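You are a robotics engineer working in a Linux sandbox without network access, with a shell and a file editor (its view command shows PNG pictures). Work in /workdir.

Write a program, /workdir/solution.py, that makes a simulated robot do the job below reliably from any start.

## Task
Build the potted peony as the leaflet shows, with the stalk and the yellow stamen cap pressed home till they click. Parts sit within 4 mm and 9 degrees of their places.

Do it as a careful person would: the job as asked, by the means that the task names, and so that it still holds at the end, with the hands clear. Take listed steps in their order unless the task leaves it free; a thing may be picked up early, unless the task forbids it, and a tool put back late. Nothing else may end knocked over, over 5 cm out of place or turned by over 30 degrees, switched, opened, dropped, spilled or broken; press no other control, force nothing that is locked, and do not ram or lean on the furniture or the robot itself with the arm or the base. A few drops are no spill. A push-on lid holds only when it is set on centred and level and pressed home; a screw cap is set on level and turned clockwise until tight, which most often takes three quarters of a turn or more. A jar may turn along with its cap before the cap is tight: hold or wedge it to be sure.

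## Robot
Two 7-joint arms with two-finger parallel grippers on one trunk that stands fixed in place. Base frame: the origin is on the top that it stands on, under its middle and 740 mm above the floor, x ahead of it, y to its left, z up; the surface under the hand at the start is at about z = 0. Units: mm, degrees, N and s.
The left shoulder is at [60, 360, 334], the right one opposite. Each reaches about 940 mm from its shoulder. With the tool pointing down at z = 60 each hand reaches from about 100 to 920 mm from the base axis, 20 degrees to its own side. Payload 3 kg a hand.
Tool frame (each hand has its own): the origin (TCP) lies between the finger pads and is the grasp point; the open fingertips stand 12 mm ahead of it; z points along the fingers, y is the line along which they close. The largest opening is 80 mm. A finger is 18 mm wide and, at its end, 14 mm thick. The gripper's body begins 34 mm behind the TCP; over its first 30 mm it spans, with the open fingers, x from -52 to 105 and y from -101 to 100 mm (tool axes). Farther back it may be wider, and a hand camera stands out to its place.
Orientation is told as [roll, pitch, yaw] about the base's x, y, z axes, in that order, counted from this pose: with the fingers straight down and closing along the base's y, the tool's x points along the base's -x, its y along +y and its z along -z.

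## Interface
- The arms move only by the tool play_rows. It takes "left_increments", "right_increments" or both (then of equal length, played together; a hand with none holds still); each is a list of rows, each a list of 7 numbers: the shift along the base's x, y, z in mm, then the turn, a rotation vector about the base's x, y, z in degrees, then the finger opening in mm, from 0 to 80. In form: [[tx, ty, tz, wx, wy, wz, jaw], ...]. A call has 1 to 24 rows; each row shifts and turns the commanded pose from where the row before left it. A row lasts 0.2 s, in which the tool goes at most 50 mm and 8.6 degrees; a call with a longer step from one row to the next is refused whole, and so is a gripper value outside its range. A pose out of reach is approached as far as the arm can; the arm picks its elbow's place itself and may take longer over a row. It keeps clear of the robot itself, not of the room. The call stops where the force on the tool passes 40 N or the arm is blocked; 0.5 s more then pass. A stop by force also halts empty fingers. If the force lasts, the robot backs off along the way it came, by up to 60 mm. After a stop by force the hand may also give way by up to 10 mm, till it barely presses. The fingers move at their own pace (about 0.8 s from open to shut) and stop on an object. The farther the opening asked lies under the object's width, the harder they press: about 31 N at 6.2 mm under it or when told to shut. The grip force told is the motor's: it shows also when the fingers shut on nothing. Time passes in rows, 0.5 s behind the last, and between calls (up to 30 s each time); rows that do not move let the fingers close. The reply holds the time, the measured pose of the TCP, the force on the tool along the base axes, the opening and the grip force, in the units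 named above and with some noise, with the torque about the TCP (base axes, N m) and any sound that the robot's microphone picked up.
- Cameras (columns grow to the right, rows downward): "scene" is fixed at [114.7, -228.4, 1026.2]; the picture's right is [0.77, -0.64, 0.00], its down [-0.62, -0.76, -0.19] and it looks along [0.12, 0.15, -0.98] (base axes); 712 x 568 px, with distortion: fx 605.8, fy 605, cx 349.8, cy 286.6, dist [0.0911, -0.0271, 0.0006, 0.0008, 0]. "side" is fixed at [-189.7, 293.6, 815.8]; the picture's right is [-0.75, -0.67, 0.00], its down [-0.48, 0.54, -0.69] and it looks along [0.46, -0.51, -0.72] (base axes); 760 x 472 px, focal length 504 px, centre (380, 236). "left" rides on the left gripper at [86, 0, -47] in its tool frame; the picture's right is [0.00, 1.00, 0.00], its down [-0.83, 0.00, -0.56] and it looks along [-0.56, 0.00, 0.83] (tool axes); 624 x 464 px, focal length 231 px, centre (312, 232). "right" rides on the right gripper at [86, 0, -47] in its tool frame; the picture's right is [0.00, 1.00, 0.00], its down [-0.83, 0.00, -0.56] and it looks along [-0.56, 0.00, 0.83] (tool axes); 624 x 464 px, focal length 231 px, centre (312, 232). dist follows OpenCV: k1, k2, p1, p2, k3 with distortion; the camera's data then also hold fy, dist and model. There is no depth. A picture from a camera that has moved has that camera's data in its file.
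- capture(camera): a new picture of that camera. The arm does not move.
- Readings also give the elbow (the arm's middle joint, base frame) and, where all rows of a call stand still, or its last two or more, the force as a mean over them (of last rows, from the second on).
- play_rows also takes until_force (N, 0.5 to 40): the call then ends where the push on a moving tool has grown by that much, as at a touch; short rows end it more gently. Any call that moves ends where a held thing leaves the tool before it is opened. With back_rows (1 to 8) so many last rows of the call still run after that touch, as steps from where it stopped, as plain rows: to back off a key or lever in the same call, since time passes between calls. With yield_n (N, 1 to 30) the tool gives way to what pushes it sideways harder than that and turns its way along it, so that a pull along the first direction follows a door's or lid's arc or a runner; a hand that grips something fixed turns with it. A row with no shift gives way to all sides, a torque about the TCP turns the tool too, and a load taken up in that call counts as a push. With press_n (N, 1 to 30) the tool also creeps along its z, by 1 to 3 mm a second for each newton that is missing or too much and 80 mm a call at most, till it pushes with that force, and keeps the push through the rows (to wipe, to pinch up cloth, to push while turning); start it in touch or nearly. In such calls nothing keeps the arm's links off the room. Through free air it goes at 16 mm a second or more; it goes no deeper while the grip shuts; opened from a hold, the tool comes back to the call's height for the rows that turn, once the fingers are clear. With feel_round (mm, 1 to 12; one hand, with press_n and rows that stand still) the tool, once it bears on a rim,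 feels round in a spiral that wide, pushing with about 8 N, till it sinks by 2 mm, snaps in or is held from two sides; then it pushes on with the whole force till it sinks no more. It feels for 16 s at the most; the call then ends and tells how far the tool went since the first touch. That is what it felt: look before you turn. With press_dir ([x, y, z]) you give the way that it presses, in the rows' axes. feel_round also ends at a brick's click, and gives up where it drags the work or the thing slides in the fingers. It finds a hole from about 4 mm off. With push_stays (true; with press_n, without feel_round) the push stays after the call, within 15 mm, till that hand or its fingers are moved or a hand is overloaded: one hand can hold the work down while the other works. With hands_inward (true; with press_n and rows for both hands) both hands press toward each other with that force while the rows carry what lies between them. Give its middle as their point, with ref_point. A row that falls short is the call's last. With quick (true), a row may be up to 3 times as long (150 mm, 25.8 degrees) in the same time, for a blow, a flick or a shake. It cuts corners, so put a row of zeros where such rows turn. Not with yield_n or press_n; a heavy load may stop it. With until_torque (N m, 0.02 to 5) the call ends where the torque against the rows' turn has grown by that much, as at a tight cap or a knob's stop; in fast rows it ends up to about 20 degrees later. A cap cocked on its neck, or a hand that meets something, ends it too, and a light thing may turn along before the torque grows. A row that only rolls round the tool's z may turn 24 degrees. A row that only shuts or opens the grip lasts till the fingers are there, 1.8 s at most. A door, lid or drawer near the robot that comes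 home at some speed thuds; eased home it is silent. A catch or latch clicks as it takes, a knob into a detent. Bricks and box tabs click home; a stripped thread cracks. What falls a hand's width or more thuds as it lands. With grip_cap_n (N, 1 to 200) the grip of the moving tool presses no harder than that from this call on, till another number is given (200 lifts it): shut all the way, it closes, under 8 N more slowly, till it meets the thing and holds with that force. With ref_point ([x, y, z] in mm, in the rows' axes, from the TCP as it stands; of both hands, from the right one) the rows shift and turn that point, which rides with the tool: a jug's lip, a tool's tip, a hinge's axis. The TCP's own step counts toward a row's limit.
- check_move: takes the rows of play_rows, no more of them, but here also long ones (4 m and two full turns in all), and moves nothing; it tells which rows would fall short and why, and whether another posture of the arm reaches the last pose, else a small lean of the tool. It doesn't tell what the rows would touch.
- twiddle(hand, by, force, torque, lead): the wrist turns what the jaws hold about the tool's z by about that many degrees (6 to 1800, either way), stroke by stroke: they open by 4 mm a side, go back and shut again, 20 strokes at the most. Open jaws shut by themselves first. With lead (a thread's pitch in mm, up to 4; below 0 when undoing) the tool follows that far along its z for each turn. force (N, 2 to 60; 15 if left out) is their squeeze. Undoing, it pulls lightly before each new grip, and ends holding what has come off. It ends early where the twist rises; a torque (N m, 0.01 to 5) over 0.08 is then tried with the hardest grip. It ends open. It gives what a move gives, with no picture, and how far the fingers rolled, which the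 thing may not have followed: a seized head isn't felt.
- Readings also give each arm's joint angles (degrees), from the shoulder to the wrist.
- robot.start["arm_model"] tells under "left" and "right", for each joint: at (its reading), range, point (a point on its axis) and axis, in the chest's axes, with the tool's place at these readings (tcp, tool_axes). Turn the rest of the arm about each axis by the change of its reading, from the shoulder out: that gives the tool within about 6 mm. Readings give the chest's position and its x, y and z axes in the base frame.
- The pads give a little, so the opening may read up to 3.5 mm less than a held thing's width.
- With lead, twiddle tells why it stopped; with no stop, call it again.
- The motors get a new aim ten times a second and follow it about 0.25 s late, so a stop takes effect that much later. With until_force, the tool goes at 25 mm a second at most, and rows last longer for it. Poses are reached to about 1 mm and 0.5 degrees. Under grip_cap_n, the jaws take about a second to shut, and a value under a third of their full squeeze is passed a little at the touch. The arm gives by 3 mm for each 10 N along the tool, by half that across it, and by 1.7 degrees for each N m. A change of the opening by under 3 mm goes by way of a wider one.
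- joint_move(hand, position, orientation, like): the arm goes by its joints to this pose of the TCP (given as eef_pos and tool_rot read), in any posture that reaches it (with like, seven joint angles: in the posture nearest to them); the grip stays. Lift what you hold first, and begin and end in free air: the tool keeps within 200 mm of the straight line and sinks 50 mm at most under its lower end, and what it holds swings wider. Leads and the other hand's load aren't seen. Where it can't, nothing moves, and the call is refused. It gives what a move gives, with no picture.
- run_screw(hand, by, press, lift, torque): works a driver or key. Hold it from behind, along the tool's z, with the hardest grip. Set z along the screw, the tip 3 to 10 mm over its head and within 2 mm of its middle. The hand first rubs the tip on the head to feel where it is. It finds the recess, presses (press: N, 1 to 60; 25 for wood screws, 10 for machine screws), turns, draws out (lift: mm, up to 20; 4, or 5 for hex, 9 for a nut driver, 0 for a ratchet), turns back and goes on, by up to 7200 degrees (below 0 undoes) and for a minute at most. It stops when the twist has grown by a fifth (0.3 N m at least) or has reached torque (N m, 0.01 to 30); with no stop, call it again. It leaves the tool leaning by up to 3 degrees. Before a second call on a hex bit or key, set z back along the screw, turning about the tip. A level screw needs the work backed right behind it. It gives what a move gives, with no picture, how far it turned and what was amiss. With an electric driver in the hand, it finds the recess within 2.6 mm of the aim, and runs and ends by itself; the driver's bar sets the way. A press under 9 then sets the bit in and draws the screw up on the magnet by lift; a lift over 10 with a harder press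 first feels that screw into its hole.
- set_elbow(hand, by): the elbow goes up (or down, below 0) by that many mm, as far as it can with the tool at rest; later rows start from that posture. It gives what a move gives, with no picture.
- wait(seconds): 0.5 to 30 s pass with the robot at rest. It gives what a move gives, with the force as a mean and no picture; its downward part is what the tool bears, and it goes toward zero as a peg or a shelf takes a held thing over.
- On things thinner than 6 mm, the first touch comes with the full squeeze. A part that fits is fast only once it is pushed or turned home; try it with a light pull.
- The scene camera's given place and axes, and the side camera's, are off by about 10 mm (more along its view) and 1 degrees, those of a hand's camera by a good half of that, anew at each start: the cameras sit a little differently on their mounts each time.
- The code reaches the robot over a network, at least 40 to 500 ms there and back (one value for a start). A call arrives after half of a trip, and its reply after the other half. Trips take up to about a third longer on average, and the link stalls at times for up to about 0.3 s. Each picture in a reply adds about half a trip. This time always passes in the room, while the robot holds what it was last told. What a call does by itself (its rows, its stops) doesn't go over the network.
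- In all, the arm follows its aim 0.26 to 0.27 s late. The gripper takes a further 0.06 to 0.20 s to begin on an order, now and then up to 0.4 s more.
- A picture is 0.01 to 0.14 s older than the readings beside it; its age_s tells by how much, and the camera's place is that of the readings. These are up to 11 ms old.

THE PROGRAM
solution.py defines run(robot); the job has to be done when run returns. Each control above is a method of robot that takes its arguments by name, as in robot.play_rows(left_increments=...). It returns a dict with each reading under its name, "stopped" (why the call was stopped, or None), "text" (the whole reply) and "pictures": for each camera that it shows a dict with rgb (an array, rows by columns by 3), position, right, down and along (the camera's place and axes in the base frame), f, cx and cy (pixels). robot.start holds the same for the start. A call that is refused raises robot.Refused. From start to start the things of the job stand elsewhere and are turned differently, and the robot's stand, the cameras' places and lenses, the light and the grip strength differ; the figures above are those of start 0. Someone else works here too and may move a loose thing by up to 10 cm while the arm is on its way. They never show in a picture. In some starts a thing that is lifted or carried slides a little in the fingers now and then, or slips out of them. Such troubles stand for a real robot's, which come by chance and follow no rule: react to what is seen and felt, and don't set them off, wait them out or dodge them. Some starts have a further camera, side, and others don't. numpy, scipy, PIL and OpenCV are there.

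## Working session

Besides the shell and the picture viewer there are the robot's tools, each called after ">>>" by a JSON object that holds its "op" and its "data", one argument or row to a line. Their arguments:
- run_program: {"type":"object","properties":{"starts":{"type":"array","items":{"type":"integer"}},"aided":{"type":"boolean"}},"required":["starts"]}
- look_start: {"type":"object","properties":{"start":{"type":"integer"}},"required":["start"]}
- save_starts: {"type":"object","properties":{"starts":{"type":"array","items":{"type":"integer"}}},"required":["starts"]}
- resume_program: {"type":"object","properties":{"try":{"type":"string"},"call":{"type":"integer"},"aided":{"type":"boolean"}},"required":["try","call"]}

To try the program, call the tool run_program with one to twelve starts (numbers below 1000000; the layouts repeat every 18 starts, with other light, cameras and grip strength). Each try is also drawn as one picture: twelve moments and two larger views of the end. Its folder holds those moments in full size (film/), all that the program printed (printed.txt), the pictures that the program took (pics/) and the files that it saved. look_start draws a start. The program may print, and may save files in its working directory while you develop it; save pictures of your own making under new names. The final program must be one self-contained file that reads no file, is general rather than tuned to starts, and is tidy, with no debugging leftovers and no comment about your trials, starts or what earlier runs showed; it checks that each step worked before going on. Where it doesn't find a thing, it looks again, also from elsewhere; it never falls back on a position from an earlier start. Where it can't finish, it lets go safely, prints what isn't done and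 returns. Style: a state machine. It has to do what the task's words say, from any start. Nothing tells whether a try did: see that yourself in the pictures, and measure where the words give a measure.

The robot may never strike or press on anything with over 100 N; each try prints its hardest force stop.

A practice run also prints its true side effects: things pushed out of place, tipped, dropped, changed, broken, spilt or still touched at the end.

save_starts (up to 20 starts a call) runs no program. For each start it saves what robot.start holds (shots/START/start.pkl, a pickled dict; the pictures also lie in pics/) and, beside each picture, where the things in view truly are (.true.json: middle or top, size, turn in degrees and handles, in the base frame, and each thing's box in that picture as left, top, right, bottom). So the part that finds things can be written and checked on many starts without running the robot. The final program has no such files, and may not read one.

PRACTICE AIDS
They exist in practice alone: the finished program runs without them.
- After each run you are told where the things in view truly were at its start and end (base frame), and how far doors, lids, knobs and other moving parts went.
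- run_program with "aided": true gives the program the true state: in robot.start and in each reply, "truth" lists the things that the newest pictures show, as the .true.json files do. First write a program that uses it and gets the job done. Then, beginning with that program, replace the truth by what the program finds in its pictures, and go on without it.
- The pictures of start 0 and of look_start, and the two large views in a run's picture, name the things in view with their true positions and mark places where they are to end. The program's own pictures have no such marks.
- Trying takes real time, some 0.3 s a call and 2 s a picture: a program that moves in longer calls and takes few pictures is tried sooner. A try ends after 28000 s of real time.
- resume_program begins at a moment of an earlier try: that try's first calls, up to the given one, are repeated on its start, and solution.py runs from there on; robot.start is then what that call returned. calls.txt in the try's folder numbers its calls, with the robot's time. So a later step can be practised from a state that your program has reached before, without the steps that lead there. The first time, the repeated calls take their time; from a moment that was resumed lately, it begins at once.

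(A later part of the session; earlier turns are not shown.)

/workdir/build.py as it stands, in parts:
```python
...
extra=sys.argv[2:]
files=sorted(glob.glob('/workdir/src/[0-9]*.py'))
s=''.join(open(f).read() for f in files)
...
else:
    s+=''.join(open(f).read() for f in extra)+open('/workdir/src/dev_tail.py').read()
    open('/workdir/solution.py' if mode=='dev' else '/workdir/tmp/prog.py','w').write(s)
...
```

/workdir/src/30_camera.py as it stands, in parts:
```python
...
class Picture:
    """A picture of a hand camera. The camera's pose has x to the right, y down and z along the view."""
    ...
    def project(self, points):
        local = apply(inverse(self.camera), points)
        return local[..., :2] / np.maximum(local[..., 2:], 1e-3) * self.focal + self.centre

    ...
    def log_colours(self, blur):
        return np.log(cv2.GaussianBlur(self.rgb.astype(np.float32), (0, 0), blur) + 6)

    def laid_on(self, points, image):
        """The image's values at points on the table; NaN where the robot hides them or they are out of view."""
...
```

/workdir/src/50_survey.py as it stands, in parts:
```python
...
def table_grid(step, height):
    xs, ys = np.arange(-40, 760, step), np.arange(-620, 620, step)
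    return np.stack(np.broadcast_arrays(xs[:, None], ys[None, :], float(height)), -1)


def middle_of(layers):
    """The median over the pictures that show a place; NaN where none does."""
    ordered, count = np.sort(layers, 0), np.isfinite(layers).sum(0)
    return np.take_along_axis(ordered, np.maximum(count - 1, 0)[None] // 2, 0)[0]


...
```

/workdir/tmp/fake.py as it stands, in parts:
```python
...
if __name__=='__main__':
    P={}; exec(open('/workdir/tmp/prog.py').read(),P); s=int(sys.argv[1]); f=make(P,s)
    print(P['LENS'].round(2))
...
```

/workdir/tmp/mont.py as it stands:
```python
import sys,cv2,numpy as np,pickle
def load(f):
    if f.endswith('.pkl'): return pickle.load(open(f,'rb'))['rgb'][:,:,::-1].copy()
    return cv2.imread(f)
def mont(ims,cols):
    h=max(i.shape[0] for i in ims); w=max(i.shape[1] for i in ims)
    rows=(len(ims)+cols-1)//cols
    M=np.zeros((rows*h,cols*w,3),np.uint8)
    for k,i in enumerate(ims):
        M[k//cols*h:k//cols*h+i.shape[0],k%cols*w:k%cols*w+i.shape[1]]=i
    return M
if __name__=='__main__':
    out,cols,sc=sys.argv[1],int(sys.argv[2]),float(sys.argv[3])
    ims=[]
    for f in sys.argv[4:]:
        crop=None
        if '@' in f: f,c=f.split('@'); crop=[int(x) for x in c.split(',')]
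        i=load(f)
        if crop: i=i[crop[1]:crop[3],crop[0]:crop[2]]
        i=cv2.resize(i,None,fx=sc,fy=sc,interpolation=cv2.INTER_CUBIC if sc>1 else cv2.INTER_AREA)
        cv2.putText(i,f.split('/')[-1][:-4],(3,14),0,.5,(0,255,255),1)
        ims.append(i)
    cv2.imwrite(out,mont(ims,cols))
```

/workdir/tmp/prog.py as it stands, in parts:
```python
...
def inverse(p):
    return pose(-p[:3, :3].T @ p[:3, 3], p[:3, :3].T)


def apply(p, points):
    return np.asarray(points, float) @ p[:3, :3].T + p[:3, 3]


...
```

>>> {"op": "run_program", "data": {
  "starts": [0,1,12],
  "aided": true
}}

```text
start 0: the program ran to its end; ended at 225 s after 143 calls; force stops 0; side effects: none; picture: runs/011_start0/film.png
truly, at the start (base frame, mm): weighted pot middle [264.0, -161.0, 41.0], turned 142.0 degrees; large leaf spray middle [381.0, 130.0, 18.0], turned -90.0 degrees; stem sleeve middle [365.0, -173.0, 21.0], turned -142.0 degrees; small leaf spray middle [242.0, 156.0, 18.0], turned -91.0 degrees; stem sleeve middle [157.0, 55.0, 6.0], turned -86.0 degrees; calyx middle [252.0, 51.0, 15.0], turned 56.0 degrees; large petal ring middle [296.0, -317.0, 24.0], turned -4.0 degrees; medium petal ring middle [112.0, -34.0, 16.0], turned 174.0 degrees; small petal ring middle [81.0, -156.0, 14.0], turned 63.0 degrees; flower stalk middle [429.0, -299.0, 113.0], turned -90.0 degrees; stamen cap middle [159.0, 138.0, 8.0], turned -90.0 degrees; leaflet middle [575.0, -50.0, 133.0], turned -90.0 degrees; teal t-shirt middle [443.0, -522.0, 26.0]; shirt basket middle [445.0, -530.0, 30.0], turned -90.0 degrees; peony board middle [315.0, -50.0, 18.0], turned -90.0 degrees
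truly, at the end (base frame, mm): weighted pot middle [264.0, -161.0, 41.0], turned 142.0 degrees; large leaf spray middle [382.0, 51.0, 18.0], turned -93.0 degrees; stem sleeve middle [365.0, -173.0, 21.0], turned -142.0 degrees; small leaf spray middle [242.0, 156.0, 18.0], turned -91.0 degrees; stem sleeve middle [157.0, 55.0, 6.0], turned -86.0 degrees; calyx middle [252.0, 51.0, 15.0], turned 56.0 degrees; large petal ring middle [296.0, -317.0, 24.0], turned -4.0 degrees; medium petal ring middle [112.0, -34.0, 16.0], turned 174.0 degrees; small petal ring middle [81.0, -156.0, 14.0], turned 63.0 degrees; flower stalk middle [429.0, -299.0, 113.0], turned -90.0 degrees; stamen cap middle [159.0, 138.0, 8.0], turned -90.0 degrees; folded teal t-shirt middle [400.0, 365.0, 31.0], turned -89.0 degrees; folded teal t-shirt middle [410.0, 370.0, 10.0], turned -91.0 degrees; teal t-shirt middle [443.0, -522.0, 26.0]; shirt basket middle [445.0, -530.0, 30.0], turned -90.0 degrees
.2 c6] mat 0.15 [310. -45.   0.] z[0. 0. 1.] -1.00
[68.6 c58] calibration 5915 0.48 [ 1.5  3.7  7.1 -0.2  0.1 -0.9 -1.5 -3.  12.4  0.8  1.  -0.8]
[68.6 c58] reading {'left': array([-1. ,  0.7, -0.1]), 'right': array([-0.3, -1. ,  0.7])}
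[68.6 c58] mat 0.42 [315. -50.   0.] z[0. 0. 1.] 0.00
[89.4 c64] large leaf spray [381.0, 130.0, 18.0] left [[50.0, -4.0, 108.0], [-10.0, 48.0, 109.0]] 152.93
[91.6 c65] joints off left [ 35.5   3.8  17.8 153.5  32.6  19.3 -58.6] [-5.7 -0.1  5.8  0.5 -0.6 -0.6  0.6]
[98.1 c71] stem sleeve [157.0, 55.0, 6.0] left [[39.0, 33.0, 108.0], [-41.0, 29.0, 109.0]] 167.80
[109.8 c78] small leaf spray [242.0, 156.0, 18.0] left [[52.0, -6.0, 107.0], [-18.0, -47.0, 108.0]] 185.14
[119.2 c82] joints off left [ 56.5   6.6   4.4 157.6  35.5  10.8 -35. ] [-5.8 -0.1  5.5  0.6 -2.6 -0.9  2.4]
[119.9 c84] calyx [252.0, 51.0, 15.0] left [[50.0, -4.0, 109.0], [-10.0, 49.0, 109.0]] 201.21
[122.0 c85] joints off left [ 59.7  -0.8   2.8 150.8  23.9  32.7 -40.8] [-8.6 -0.3  8.7  0.3  0.3 -0.3  0.1]
[130.7 c92] stamen cap [159.0, 138.0, 8.0] left [[52.0, -6.0, 107.0], [-19.0, -48.0, 108.0]] 216.70
[143.0 c99] weighted pot [264.0, -161.0, 41.0] right [[52.0, 1.0, 100.0], [-17.0, 46.0, 101.0]] 232.98
[154.2 c106] stem sleeve [365.0, -173.0, 21.0] right [[52.0, 1.0, 99.0], [-18.0, 46.0, 101.0]] 248.80
[163.1 c111] joints off right [ 25.3  -0.    7.3 141.7  11.1  78.  -59.5] [-9.9 -0.4 10.1  0.3 -0.2 -0.1  0.3]
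[170.2 c114] joints off right [   1.3   -1.1   -0.2  164.5 -141.6   -9.9   55. ] [-7.9 -0.3  7.4  0.3  0.9 -0.1 -1.3]
[170.9 c116] large petal ring [296.0, -317.0, 24.0] right [[53.0, 1.0, 100.0], [-15.0, -48.0, 100.0]] 272.18
[170.9 c116] no route
[192.0 c122] joints off right [ 60.3   9.4  -3.1 147.6  36.   53.9  32.7] [-5.9 -0.1  5.6  0.1 -1.2 -0.1  0.7]
[195.0 c125] medium petal ring [112.0, -34.0, 16.0] right [[-1.0, 50.0, 100.0], [50.0, -17.0, 99.0]] 311.97
[202.9 c127] joints off right [  57.9   -8.7   -6.3  168.  -158.   -11.4  -35. ] [-7.2 -0.7  3.8  1.3  6.4 -0.3 -9.6]
[210.4 c133] small petal ring [81.0, -156.0, 14.0] right [[34.0, 36.0, 101.0], [24.0, -45.0, 99.0]] 334.69
[214.0 c134] joints off right [  54.   -12.5  -27.5  148.3 -108.9  -10.4  112.3] [-6.   0.2  5.2  1.4  5.7 -1.1 -5.7]
[219.3 c137] joints off right [ -6.3  -4.   -1.9 133.   15.4  80.6  80. ] [ 7.9 -0.2 -7.9  0.1 -0.5 -0.1  0.2]
[223.1 c142] flower stalk [429.0, -299.0, 113.0] right [[49.0, -1.0, 100.0], [-16.0, 47.0, 100.0]] 356.24
[225.2 c143] cpu 51.24 pictures 40

start 1: the program ran to its end; ended at 218 s after 146 calls; force stops 1, the hardest at 40 N; side effects: none; picture: runs/011_start1/film.png
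truly, at the start (base frame, mm): weighted pot middle [254.0, 36.0, 41.0], turned -171.0 degrees; large leaf spray middle [381.0, 230.0, 18.0], turned -90.0 degrees; stem sleeve middle [218.0, -42.0, 21.0], turned 80.0 degrees; small leaf spray middle [165.0, 265.0, 18.0], turned -173.0 degrees; stem sleeve middle [272.0, 313.0, 21.0], turned 41.0 degrees; calyx middle [158.0, 148.0, 9.0], turned 170.0 degrees; large petal ring middle [385.0, -90.0, 24.0], turned -90.0 degrees; medium petal ring middle [210.0, -182.0, 24.0], turned -162.0 degrees; small petal ring middle [96.0, 10.0, 14.0], turned 5.0 degrees; flower stalk middle [429.0, -199.0, 113.0], turned -90.0 degrees; stamen cap middle [338.0, 51.0, 18.0], turned 17.0 degrees; leaflet middle [575.0, 50.0, 133.0], turned -90.0 degrees; folded teal t-shirt middle [400.0, 465.0, 31.0], turned -89.0 degrees; folded teal t-shirt middle [410.0, 469.0, 10.0], turned -91.0 degrees; peony board middle [315.0, 50.0, 18.0], turned -90.0 degrees; teal t-shirt middle [443.0, -422.0, 26.0]
truly, at the end (base frame, mm): weighted pot middle [254.0, 36.0, 41.0], turned -171.0 degrees; large leaf spray middle [381.0, 230.0, 18.0], turned -90.0 degrees; stem sleeve middle [218.0, -42.0, 21.0], turned 80.0 degrees; small leaf spray middle [165.0, 265.0, 18.0], turned -173.0 degrees; stem sleeve middle [272.0, 313.0, 21.0], turned 41.0 degrees; calyx middle [158.0, 148.0, 9.0], turned 170.0 degrees; large petal ring middle [385.0, -90.0, 24.0], turned -90.0 degrees; medium petal ring middle [258.0, -170.0, 24.0], turned -159.0 degrees; small petal ring middle [96.0, 10.0, 14.0], turned 5.0 degrees; flower stalk middle [429.0, -199.0, 113.0], turned -90.0 degrees; stamen cap middle [338.0, 51.0, 18.0], turned 17.0 degrees; folded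 teal t-shirt middle [400.0, 465.0, 31.0], turned -89.0 degrees; teal t-shirt middle [443.0, -422.0, 26.0]; shirt basket middle [445.0, -430.0, 30.0], turned -90.0 degrees; folded teal t-shirt middle [410.0, 469.0, 10.0], turned -91.0 degrees
[4.8 c4] STOPPED play_rows stopped in row 3 (right hand): the force on the tool passed its limit at 40 N (the readings are from after the None
[4.8 c6] mat 0.21 [310.   47.5   0. ] z[0. 0. 1.] 0.00
[68.0 c60] calibration 5541 0.48 [ 1.5 -0.1  3.5 -1.1  0.2  0.5  5.5 -4.8  8.1  1.2  0.3  0.6]
[68.0 c60] reading {'left': array([-0.8, -0.7, -0.3]), 'right': array([ 0.5, -0.3,  0.9])}
[68.0 c60] mat 0.38 [315.  50.   0.] z[0. 0. 1.] 0.00
[86.7 c65] joints off left [ 49.   -3.3  10.6 158.4  14.9  17.9 -15. ] [-6.6  0.1  6.9 -0.2  1.3 -0.  -0.9]
[87.5 c67] weighted pot [254.0, 36.0, 41.0] left [[56.0, 2.0, 108.0], [-18.0, 51.0, 109.0]] 150.09
[97.5 c73] large leaf spray [381.0, 230.0, 18.0] left [[55.0, -1.0, 108.0], [-20.0, -50.0, 109.0]] 166.19
[108.1 c79] stem sleeve [272.0, 313.0, 21.0] left [[39.0, 38.0, 109.0], [-48.0, 26.0, 109.0]] 182.49
[108.1 c80] refused it found no way there; nothing moved
[119.6 c87] small leaf spray [165.0, 265.0, 18.0] left [[41.0, 38.0, 108.0], [23.0, -50.0, 109.0]] 201.30
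[131.7 c95] calyx [158.0, 148.0, 9.0] left [[54.0, -1.0, 109.0], [-17.0, 52.0, 109.0]] 218.60
[137.5 c97] joints off left [ 78.8   5.9 -15.1 144.7 -32.6   8.3  29.5] [-5.8  0.1  5.6 -0.3 -2.1  0.2  1.6]
[148.3 c105] small petal ring [96.0, 10.0, 14.0] left [[57.0, -2.0, 108.0], [-16.0, 54.0, 108.0]] 241.35
[152.7 c106] joints off left [ 70.    1.5  12.7 168.  121.9 -12.3 -49.2] [ 9.8  0.1 -9.6 -0.3  0.8  0.1 -0.6]
[154.4 c107] joints off left [ 48.6  -1.8  -0.8 149.1 103.3 -17.5 -35.3] [ 10.9   0.1 -10.7   0.3  -1.   -0.2   1.1]
[162.0 c113] stamen cap [338.0, 51.0, 18.0] left [[1.0, 56.0, 108.0], [-51.0, -15.0, 109.0]] 262.49
[179.2 c122] stem sleeve [218.0, -42.0, 21.0] right [[42.0, 39.0, 102.0], [-42.0, 27.0, 106.0]] 288.80
[191.3 c131] large petal ring [385.0, -90.0, 24.0] right [[55.0, -6.0, 103.0], [-7.0, 53.0, 103.0]] 306.41
[203.9 c138] medium petal ring [210.0, -182.0, 24.0] right [[49.0, -5.0, 105.0], [-16.0, 56.0, 101.0]] 327.29
[214.8 c145] flower stalk [429.0, -199.0, 113.0] right [[48.0, -2.0, 106.0], [-18.0, 56.0, 102.0]] 345.28
[217.7 c146] cpu 39.83 pictures 40

start 12: the program ran to its end; ended at 241 s after 140 calls; force stops 1, the hardest at 40 N; side effects: none; picture: runs/011_start12/film.png
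truly, at the start (base frame, mm): weighted pot middle [265.0, -97.0, 41.0], turned -169.0 degrees; large leaf spray middle [431.0, 80.0, 18.0], turned -90.0 degrees; stem sleeve middle [182.0, 55.0, 13.0], turned -170.0 degrees; small leaf spray middle [168.0, 172.0, 10.0], turned 58.0 degrees; stem sleeve middle [418.0, -90.0, 21.0], turned -113.0 degrees; calyx middle [293.0, 136.0, 15.0], turned -31.0 degrees; large petal ring middle [377.0, -251.0, 24.0], turned -76.0 degrees; medium petal ring middle [186.0, -341.0, 16.0], turned 88.0 degrees; small petal ring middle [208.0, -233.0, 16.0], turned 113.0 degrees; flower stalk middle [482.0, -351.0, 113.0], turned -90.0 degrees; stamen cap middle [434.0, -368.0, 18.0], turned -132.0 degrees; leaflet middle [626.0, -91.0, 133.0], turned -90.0 degrees; peony board middle [365.0, -100.0, 18.0], turned -90.0 degrees; teal t-shirt middle [493.0, -572.0, 26.0]; shirt basket middle [495.0, -580.0, 30.0], turned -90.0 degrees
truly, at the end (base frame, mm): weighted pot middle [265.0, -97.0, 41.0], turned -169.0 degrees; large leaf spray middle [431.0, 80.0, 18.0], turned -90.0 degrees; stem sleeve middle [182.0, 55.0, 13.0], turned -170.0 degrees; small leaf spray middle [168.0, 172.0, 10.0], turned 58.0 degrees; stem sleeve middle [359.0, -82.0, 21.0], turned -113.0 degrees; calyx middle [293.0, 136.0, 15.0], turned -31.0 degrees; large petal ring middle [377.0, -251.0, 24.0], turned -76.0 degrees; medium petal ring middle [186.0, -341.0, 16.0], turned 88.0 degrees; small petal ring middle [208.0, -233.0, 16.0], turned 113.0 degrees; flower stalk middle [482.0, -351.0, 113.0], turned -90.0 degrees; stamen cap middle [434.0, -368.0, 18.0], turned -132.0 degrees; folded teal t-shirt middle [450.0, 315.0, 31.0], turned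 -89.0 degrees; folded teal t-shirt middle [460.0, 319.0, 10.0], turned -91.0 degrees
[7.0 c4] STOPPED play_rows stopped in row 4 (right hand): the force on the tool passed its limit at 40 N (the readings are from after the None
[7.0 c6] mat 0.23 [ 362.5 -105.     0. ] z[0. 0. 1.] -1.00
[74.2 c56] calibration 5929 0.42 [ 9.6  1.3 -6.4 -0.3  0.1 -0.6  1.4 -3.2 -1.9 -0.3 -0.6 -0.8]
[74.2 c56] reading {'left': array([ 1. ,  0.6, -0.1]), 'right': array([-0.7,  0.7,  0.8])}
[74.2 c56] mat 0.45 [ 365. -100.    0.] z[0. 0. 1.] 0.00
[94.6 c62] large leaf spray [431.0, 80.0, 18.0] left [[64.0, -8.0, 115.0], [-4.0, 59.0, 118.0]] 156.48
[104.6 c66] joints off left [ 47.5  -3.6   8.3 150.5 -56.   19.9  68.6] [-9.3 -0.1  9.3  0.1  0.8 -0.3 -0.5]
[107.3 c69] stem sleeve [182.0, 55.0, 13.0] left [[56.0, -9.0, 119.0], [-34.0, -44.0, 120.0]] 176.03
[121.1 c77] small leaf spray [168.0, 172.0, 10.0] left [[68.0, 0.0, 113.0], [-13.0, 60.0, 117.0]] 196.63
[126.0 c78] joints off left [ 75.5   7.  -27.7 140.4 -22.3  29.8 -30.2] [-5.3 -0.3  5.1  0.  -1.3  0.   0.8]
[134.4 c85] calyx [293.0, 136.0, 15.0] left [[67.0, -5.0, 114.0], [-20.0, -48.0, 122.0]] 215.02
[145.5 c93] weighted pot [265.0, -97.0, 41.0] right [[57.0, 3.0, 113.0], [-25.0, 54.0, 112.0]] 231.76
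[155.6 c99] stem sleeve [418.0, -90.0, 21.0] right [[59.0, -3.0, 112.0], [-26.0, -53.0, 112.0]] 246.35
[164.5 c106] large petal ring [377.0, -251.0, 24.0] right [[56.0, -3.0, 113.0], [-19.0, 56.0, 112.0]] 261.49
[177.7 c112] joints off right [ 30.4   8.5  -0.1 163.  151.9 -21.6 -90. ] [-4.5 -0.3  5.9  0.6 -2.2 -0.3  3.5]
[178.5 c114] medium petal ring [186.0, -341.0, 16.0] right [[-2.0, -55.0, 114.0], [-29.0, 54.0, 110.0]] 283.46
[189.3 c119] joints off right [ 20.4   1.2  33.4 165.9 142.6 -13.8 -60. ] [-10.3   0.1  10.6   0.   -0.4  -0.3   0.6]
[190.1 c121] small petal ring [208.0, -233.0, 16.0] right [[44.0, 41.0, 112.0], [-53.0, 29.0, 111.0]] 299.59
[193.4 c122] joints off right [  7.6  -2.2  26.4 148.9  65.3  30.2 -82.2] [-6.9 -0.4  7.2  0.1  0.9  0.  -0.3]
[196.0 c123] joints off right [   5.2   -5.8    8.8  132.   -11.6   74.5 -105. ] [-5.3 -0.4  5.2  0.2  0.7 -0.2 -0.4]
[203.1 c128] flower stalk [482.0, -351.0, 113.0] right [[57.0, -4.0, 112.0], [-16.0, 58.0, 111.0]] 318.89
[232.4 c135] joints off right [ 12.5   6.   -1.9 155.4 149.9   4.9 105. ] [-5.  -0.2  4.9 -0.1  0.6 -0.4 -0.9]
[233.1 c137] stamen cap [434.0, -368.0, 18.0] right [[-39.0, 44.0, 112.0], [-27.0, -53.0, 111.0]] 369.55
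[240.7 c140] cpu 52.45 pictures 40
```

```bash
ls /workdir/runs
```

```text
002_start0
003_start0
004_start17
005_start17
006_start17
007_start17
008_start17
009_start17
010_start17
011_start0
011_start1
011_start12
```

```bash
cd /workdir && cat > tmp/lib.py <<'EOF'
import sys,glob,pickle,time,subprocess
sys.path[:0]=['/workdir/tmp']
from mont import mont
exec(''.join(open(f).read() for f in sorted(glob.glob('/workdir/src/[0-9]*.py')))+'\nif "run" not in globals(): run=None\n'+open('/workdir/src/dev_tail.py').read())
def pic(run,n,camera=None):
    d=pickle.load(open(f'{run}/p{n:03d}.pkl','rb')); p=Picture.__new__(Picture); p.__dict__.update(d); p.rgb=cv2.imdecode(d['png'],1)
    if camera is not None: p.camera=camera
    return p
def dumps(pattern,tag):
    for run in sorted(glob.glob('/workdir/runs/'+pattern)):
        for f in sorted(glob.glob(run+'/d[0-9]*.pkl')):
            d=pickle.load(open(f,'rb'))
            if d['tag']==tag:
                d['pictures']=[pic(run,n,c) for n,c in zip(d['pictures'],d['cameras'])]; d['run']=run.split('/')[-1]; d['file']=f.split('/')[-1][:-4]; yield d
def label(im,t):
    im=np.ascontiguousarray(im); cv2.putText(im,t,(3,13),0,.42,(0,255,255),1); return im
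def zoom(p,X,half=22,size=240,gamma=.7):
    uv=p.project(np.array(X,float)); r=half*p.focal/apply(inverse(p.camera),X)[2]
    M=np.array([[2*r/size,0,uv[0]-r],[0,2*r/size,uv[1]-r]])
    im=cv2.warpAffine(p.rgb[:,:,::-1],M,(size,size),flags=cv2.INTER_CUBIC|cv2.WARP_INVERSE_MAP)
    return (255*(im/255.)**gamma).astype(np.uint8),(lambda q:(q-uv+r)*size/(2*r))
def save(ims,cols,name='a'): cv2.imwrite(f'/workdir/tmp/{name}.png',mont(ims,cols))
EOF
cat > tmp/t3.py <<'EOF'
exec(open('/workdir/tmp/lib.py').read())
ims=[]
for d in dumps('011*','survey'):
    g=table_grid(2,22); t=time.time()
    Ls=np.array([p.laid_on(g,p.log_colours(.6)) for p in d['pictures']]); print(time.time()-t)
    m=middle_of(Ls); im=np.nan_to_num(np.exp(m)-6).clip(0,255).astype(np.uint8)[::-1,::-1,::-1]
    ims.append(im)
    ch=middle_of(Ls-Ls[...,1:2]); ims.append(np.nan_to_num(128+ch*160).clip(0,255).astype(np.uint8)[::-1,::-1,::-1])
save(ims[::2]+ims[1::2],3)
d=list(dumps('011_start12','survey'))[0]
save([cv2.resize(p.rgb[:,:,::-1],None,fx=.5,fy=.5,interpolation=cv2.INTER_AREA) for p in d['pictures']],6,'b')
EOF
python3 tmp/t3.py; python3 -c "
import cv2,numpy as np
a=cv2.imread('/workdir/tmp/a.png');b=cv2.imread('/workdir/tmp/b.png');cv2.imwrite('/workdir/tmp/a.png',np.vstack([a,b[:,:a.shape[1]]]))"
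```

```text
1.8847570419311523
1.6805603504180908
1.6868267059326172
```

View /workdir/tmp/a.png

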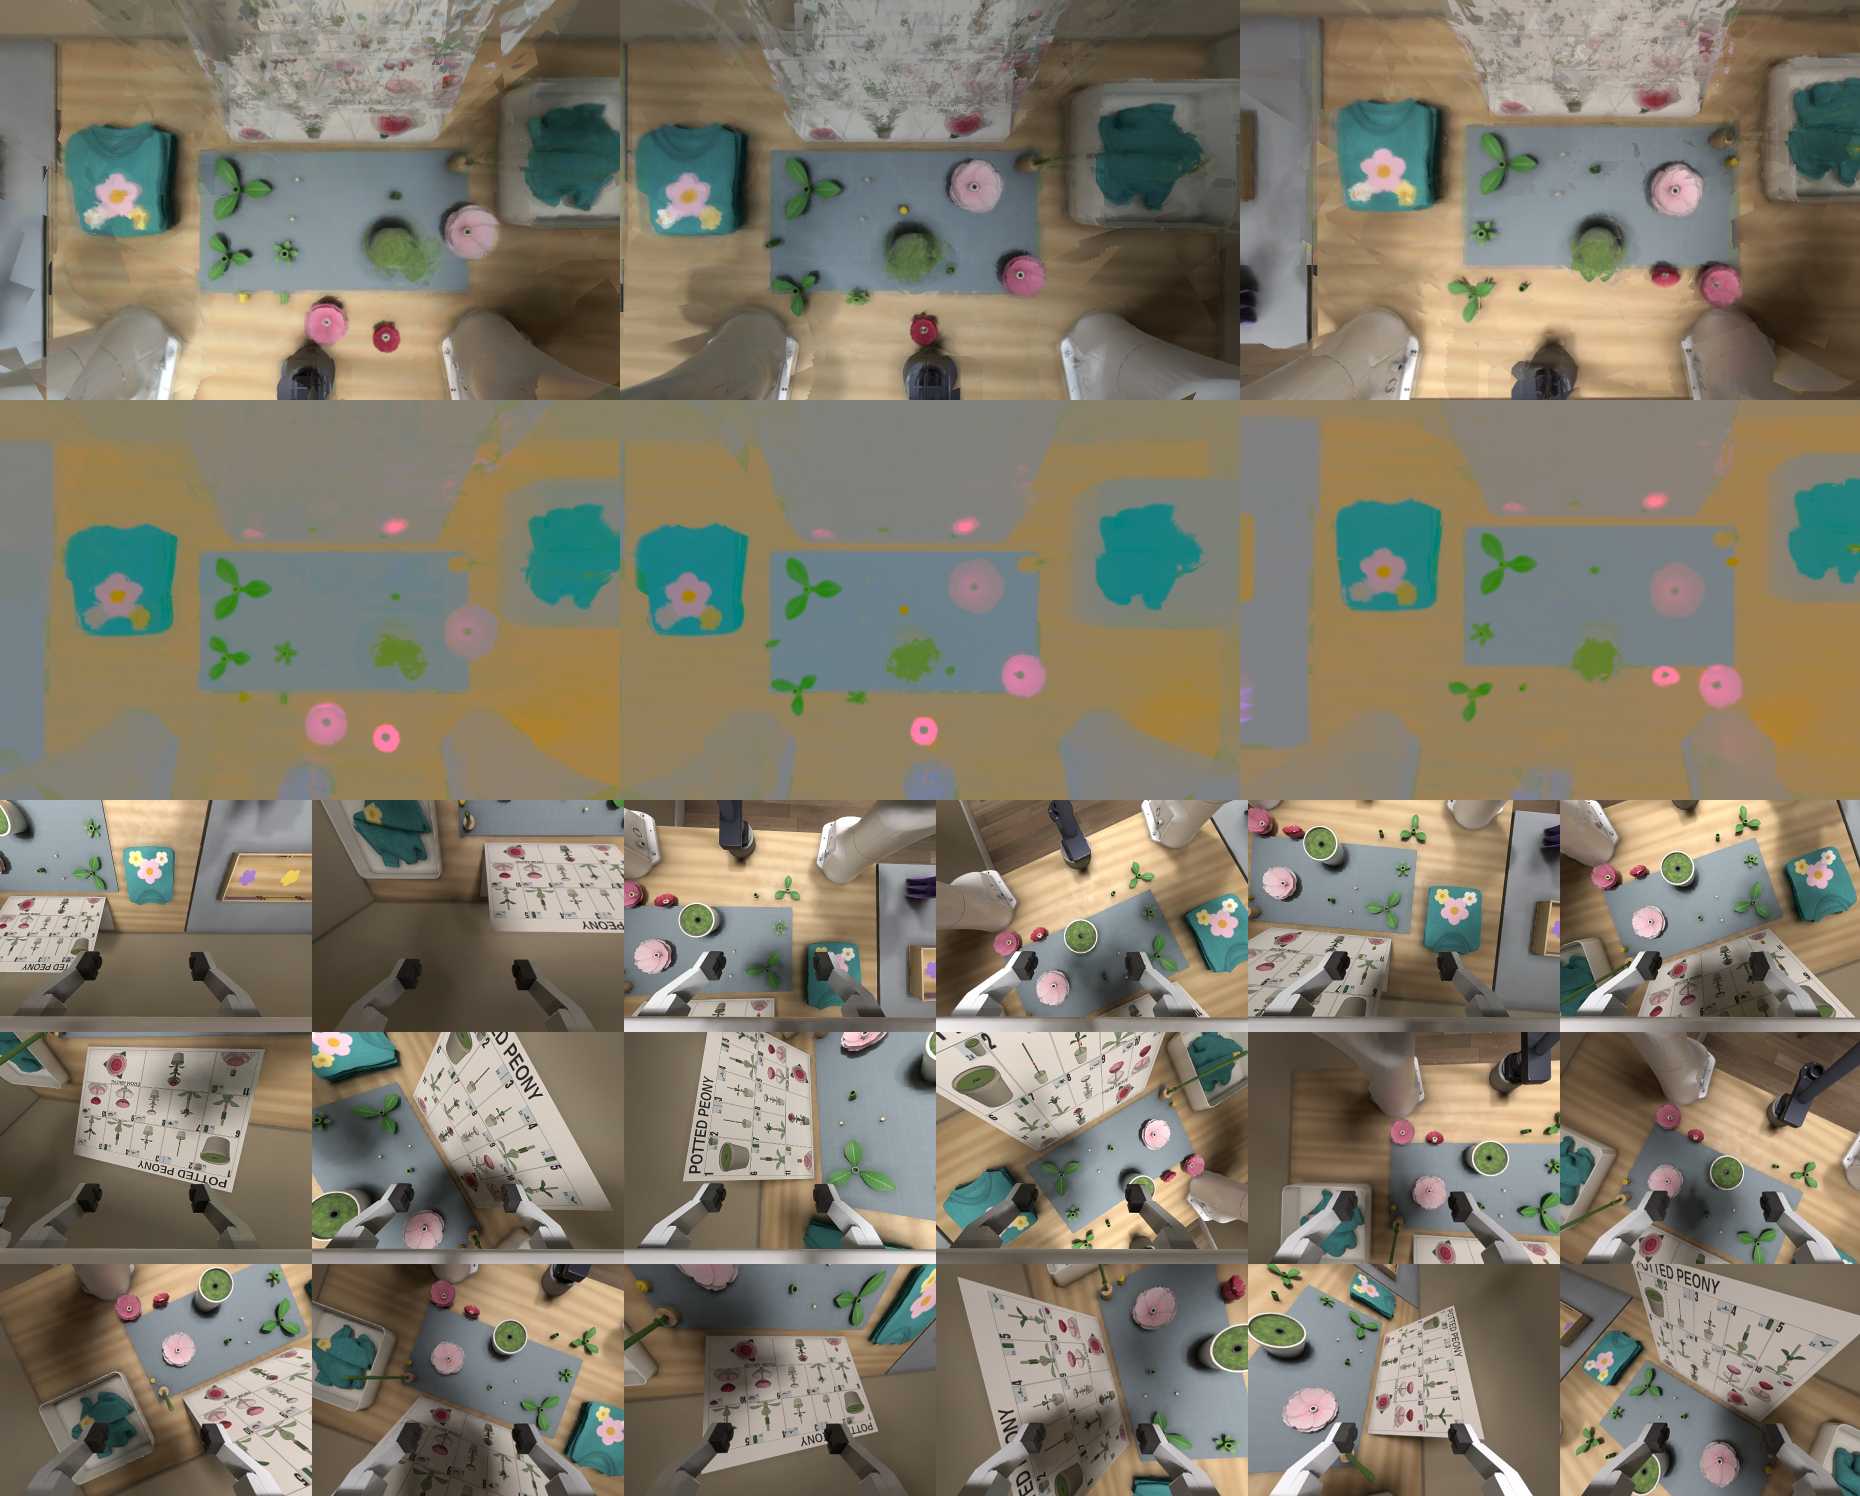

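```bash
cd /workdir && cat > tmp/t4.py <<'EOF'
exec(open('/workdir/tmp/lib.py').read())
ims=[]
for d in dumps('011*','close'):
    n=d['thing']['name']
    if d['run'].endswith('12') and n not in('small petal ring','stamen cap','flower stalk','weighted pot','medium petal ring','small leaf spray'): continue
    if d['run'].endswith('t1') and n not in('calyx','stamen cap','large petal ring','stem sleeve'): continue
    for p in d['pictures']:
        ims.append(label(zoom(p,d['target'],{'weighted pot':60,'calyx':32,'small petal ring':34}.get(n,24),230)[0],d['run'][9:]+' '+n[:9]))
save(ims,8)
EOF
python3 tmp/t4.py
```

```text
(no output)
```

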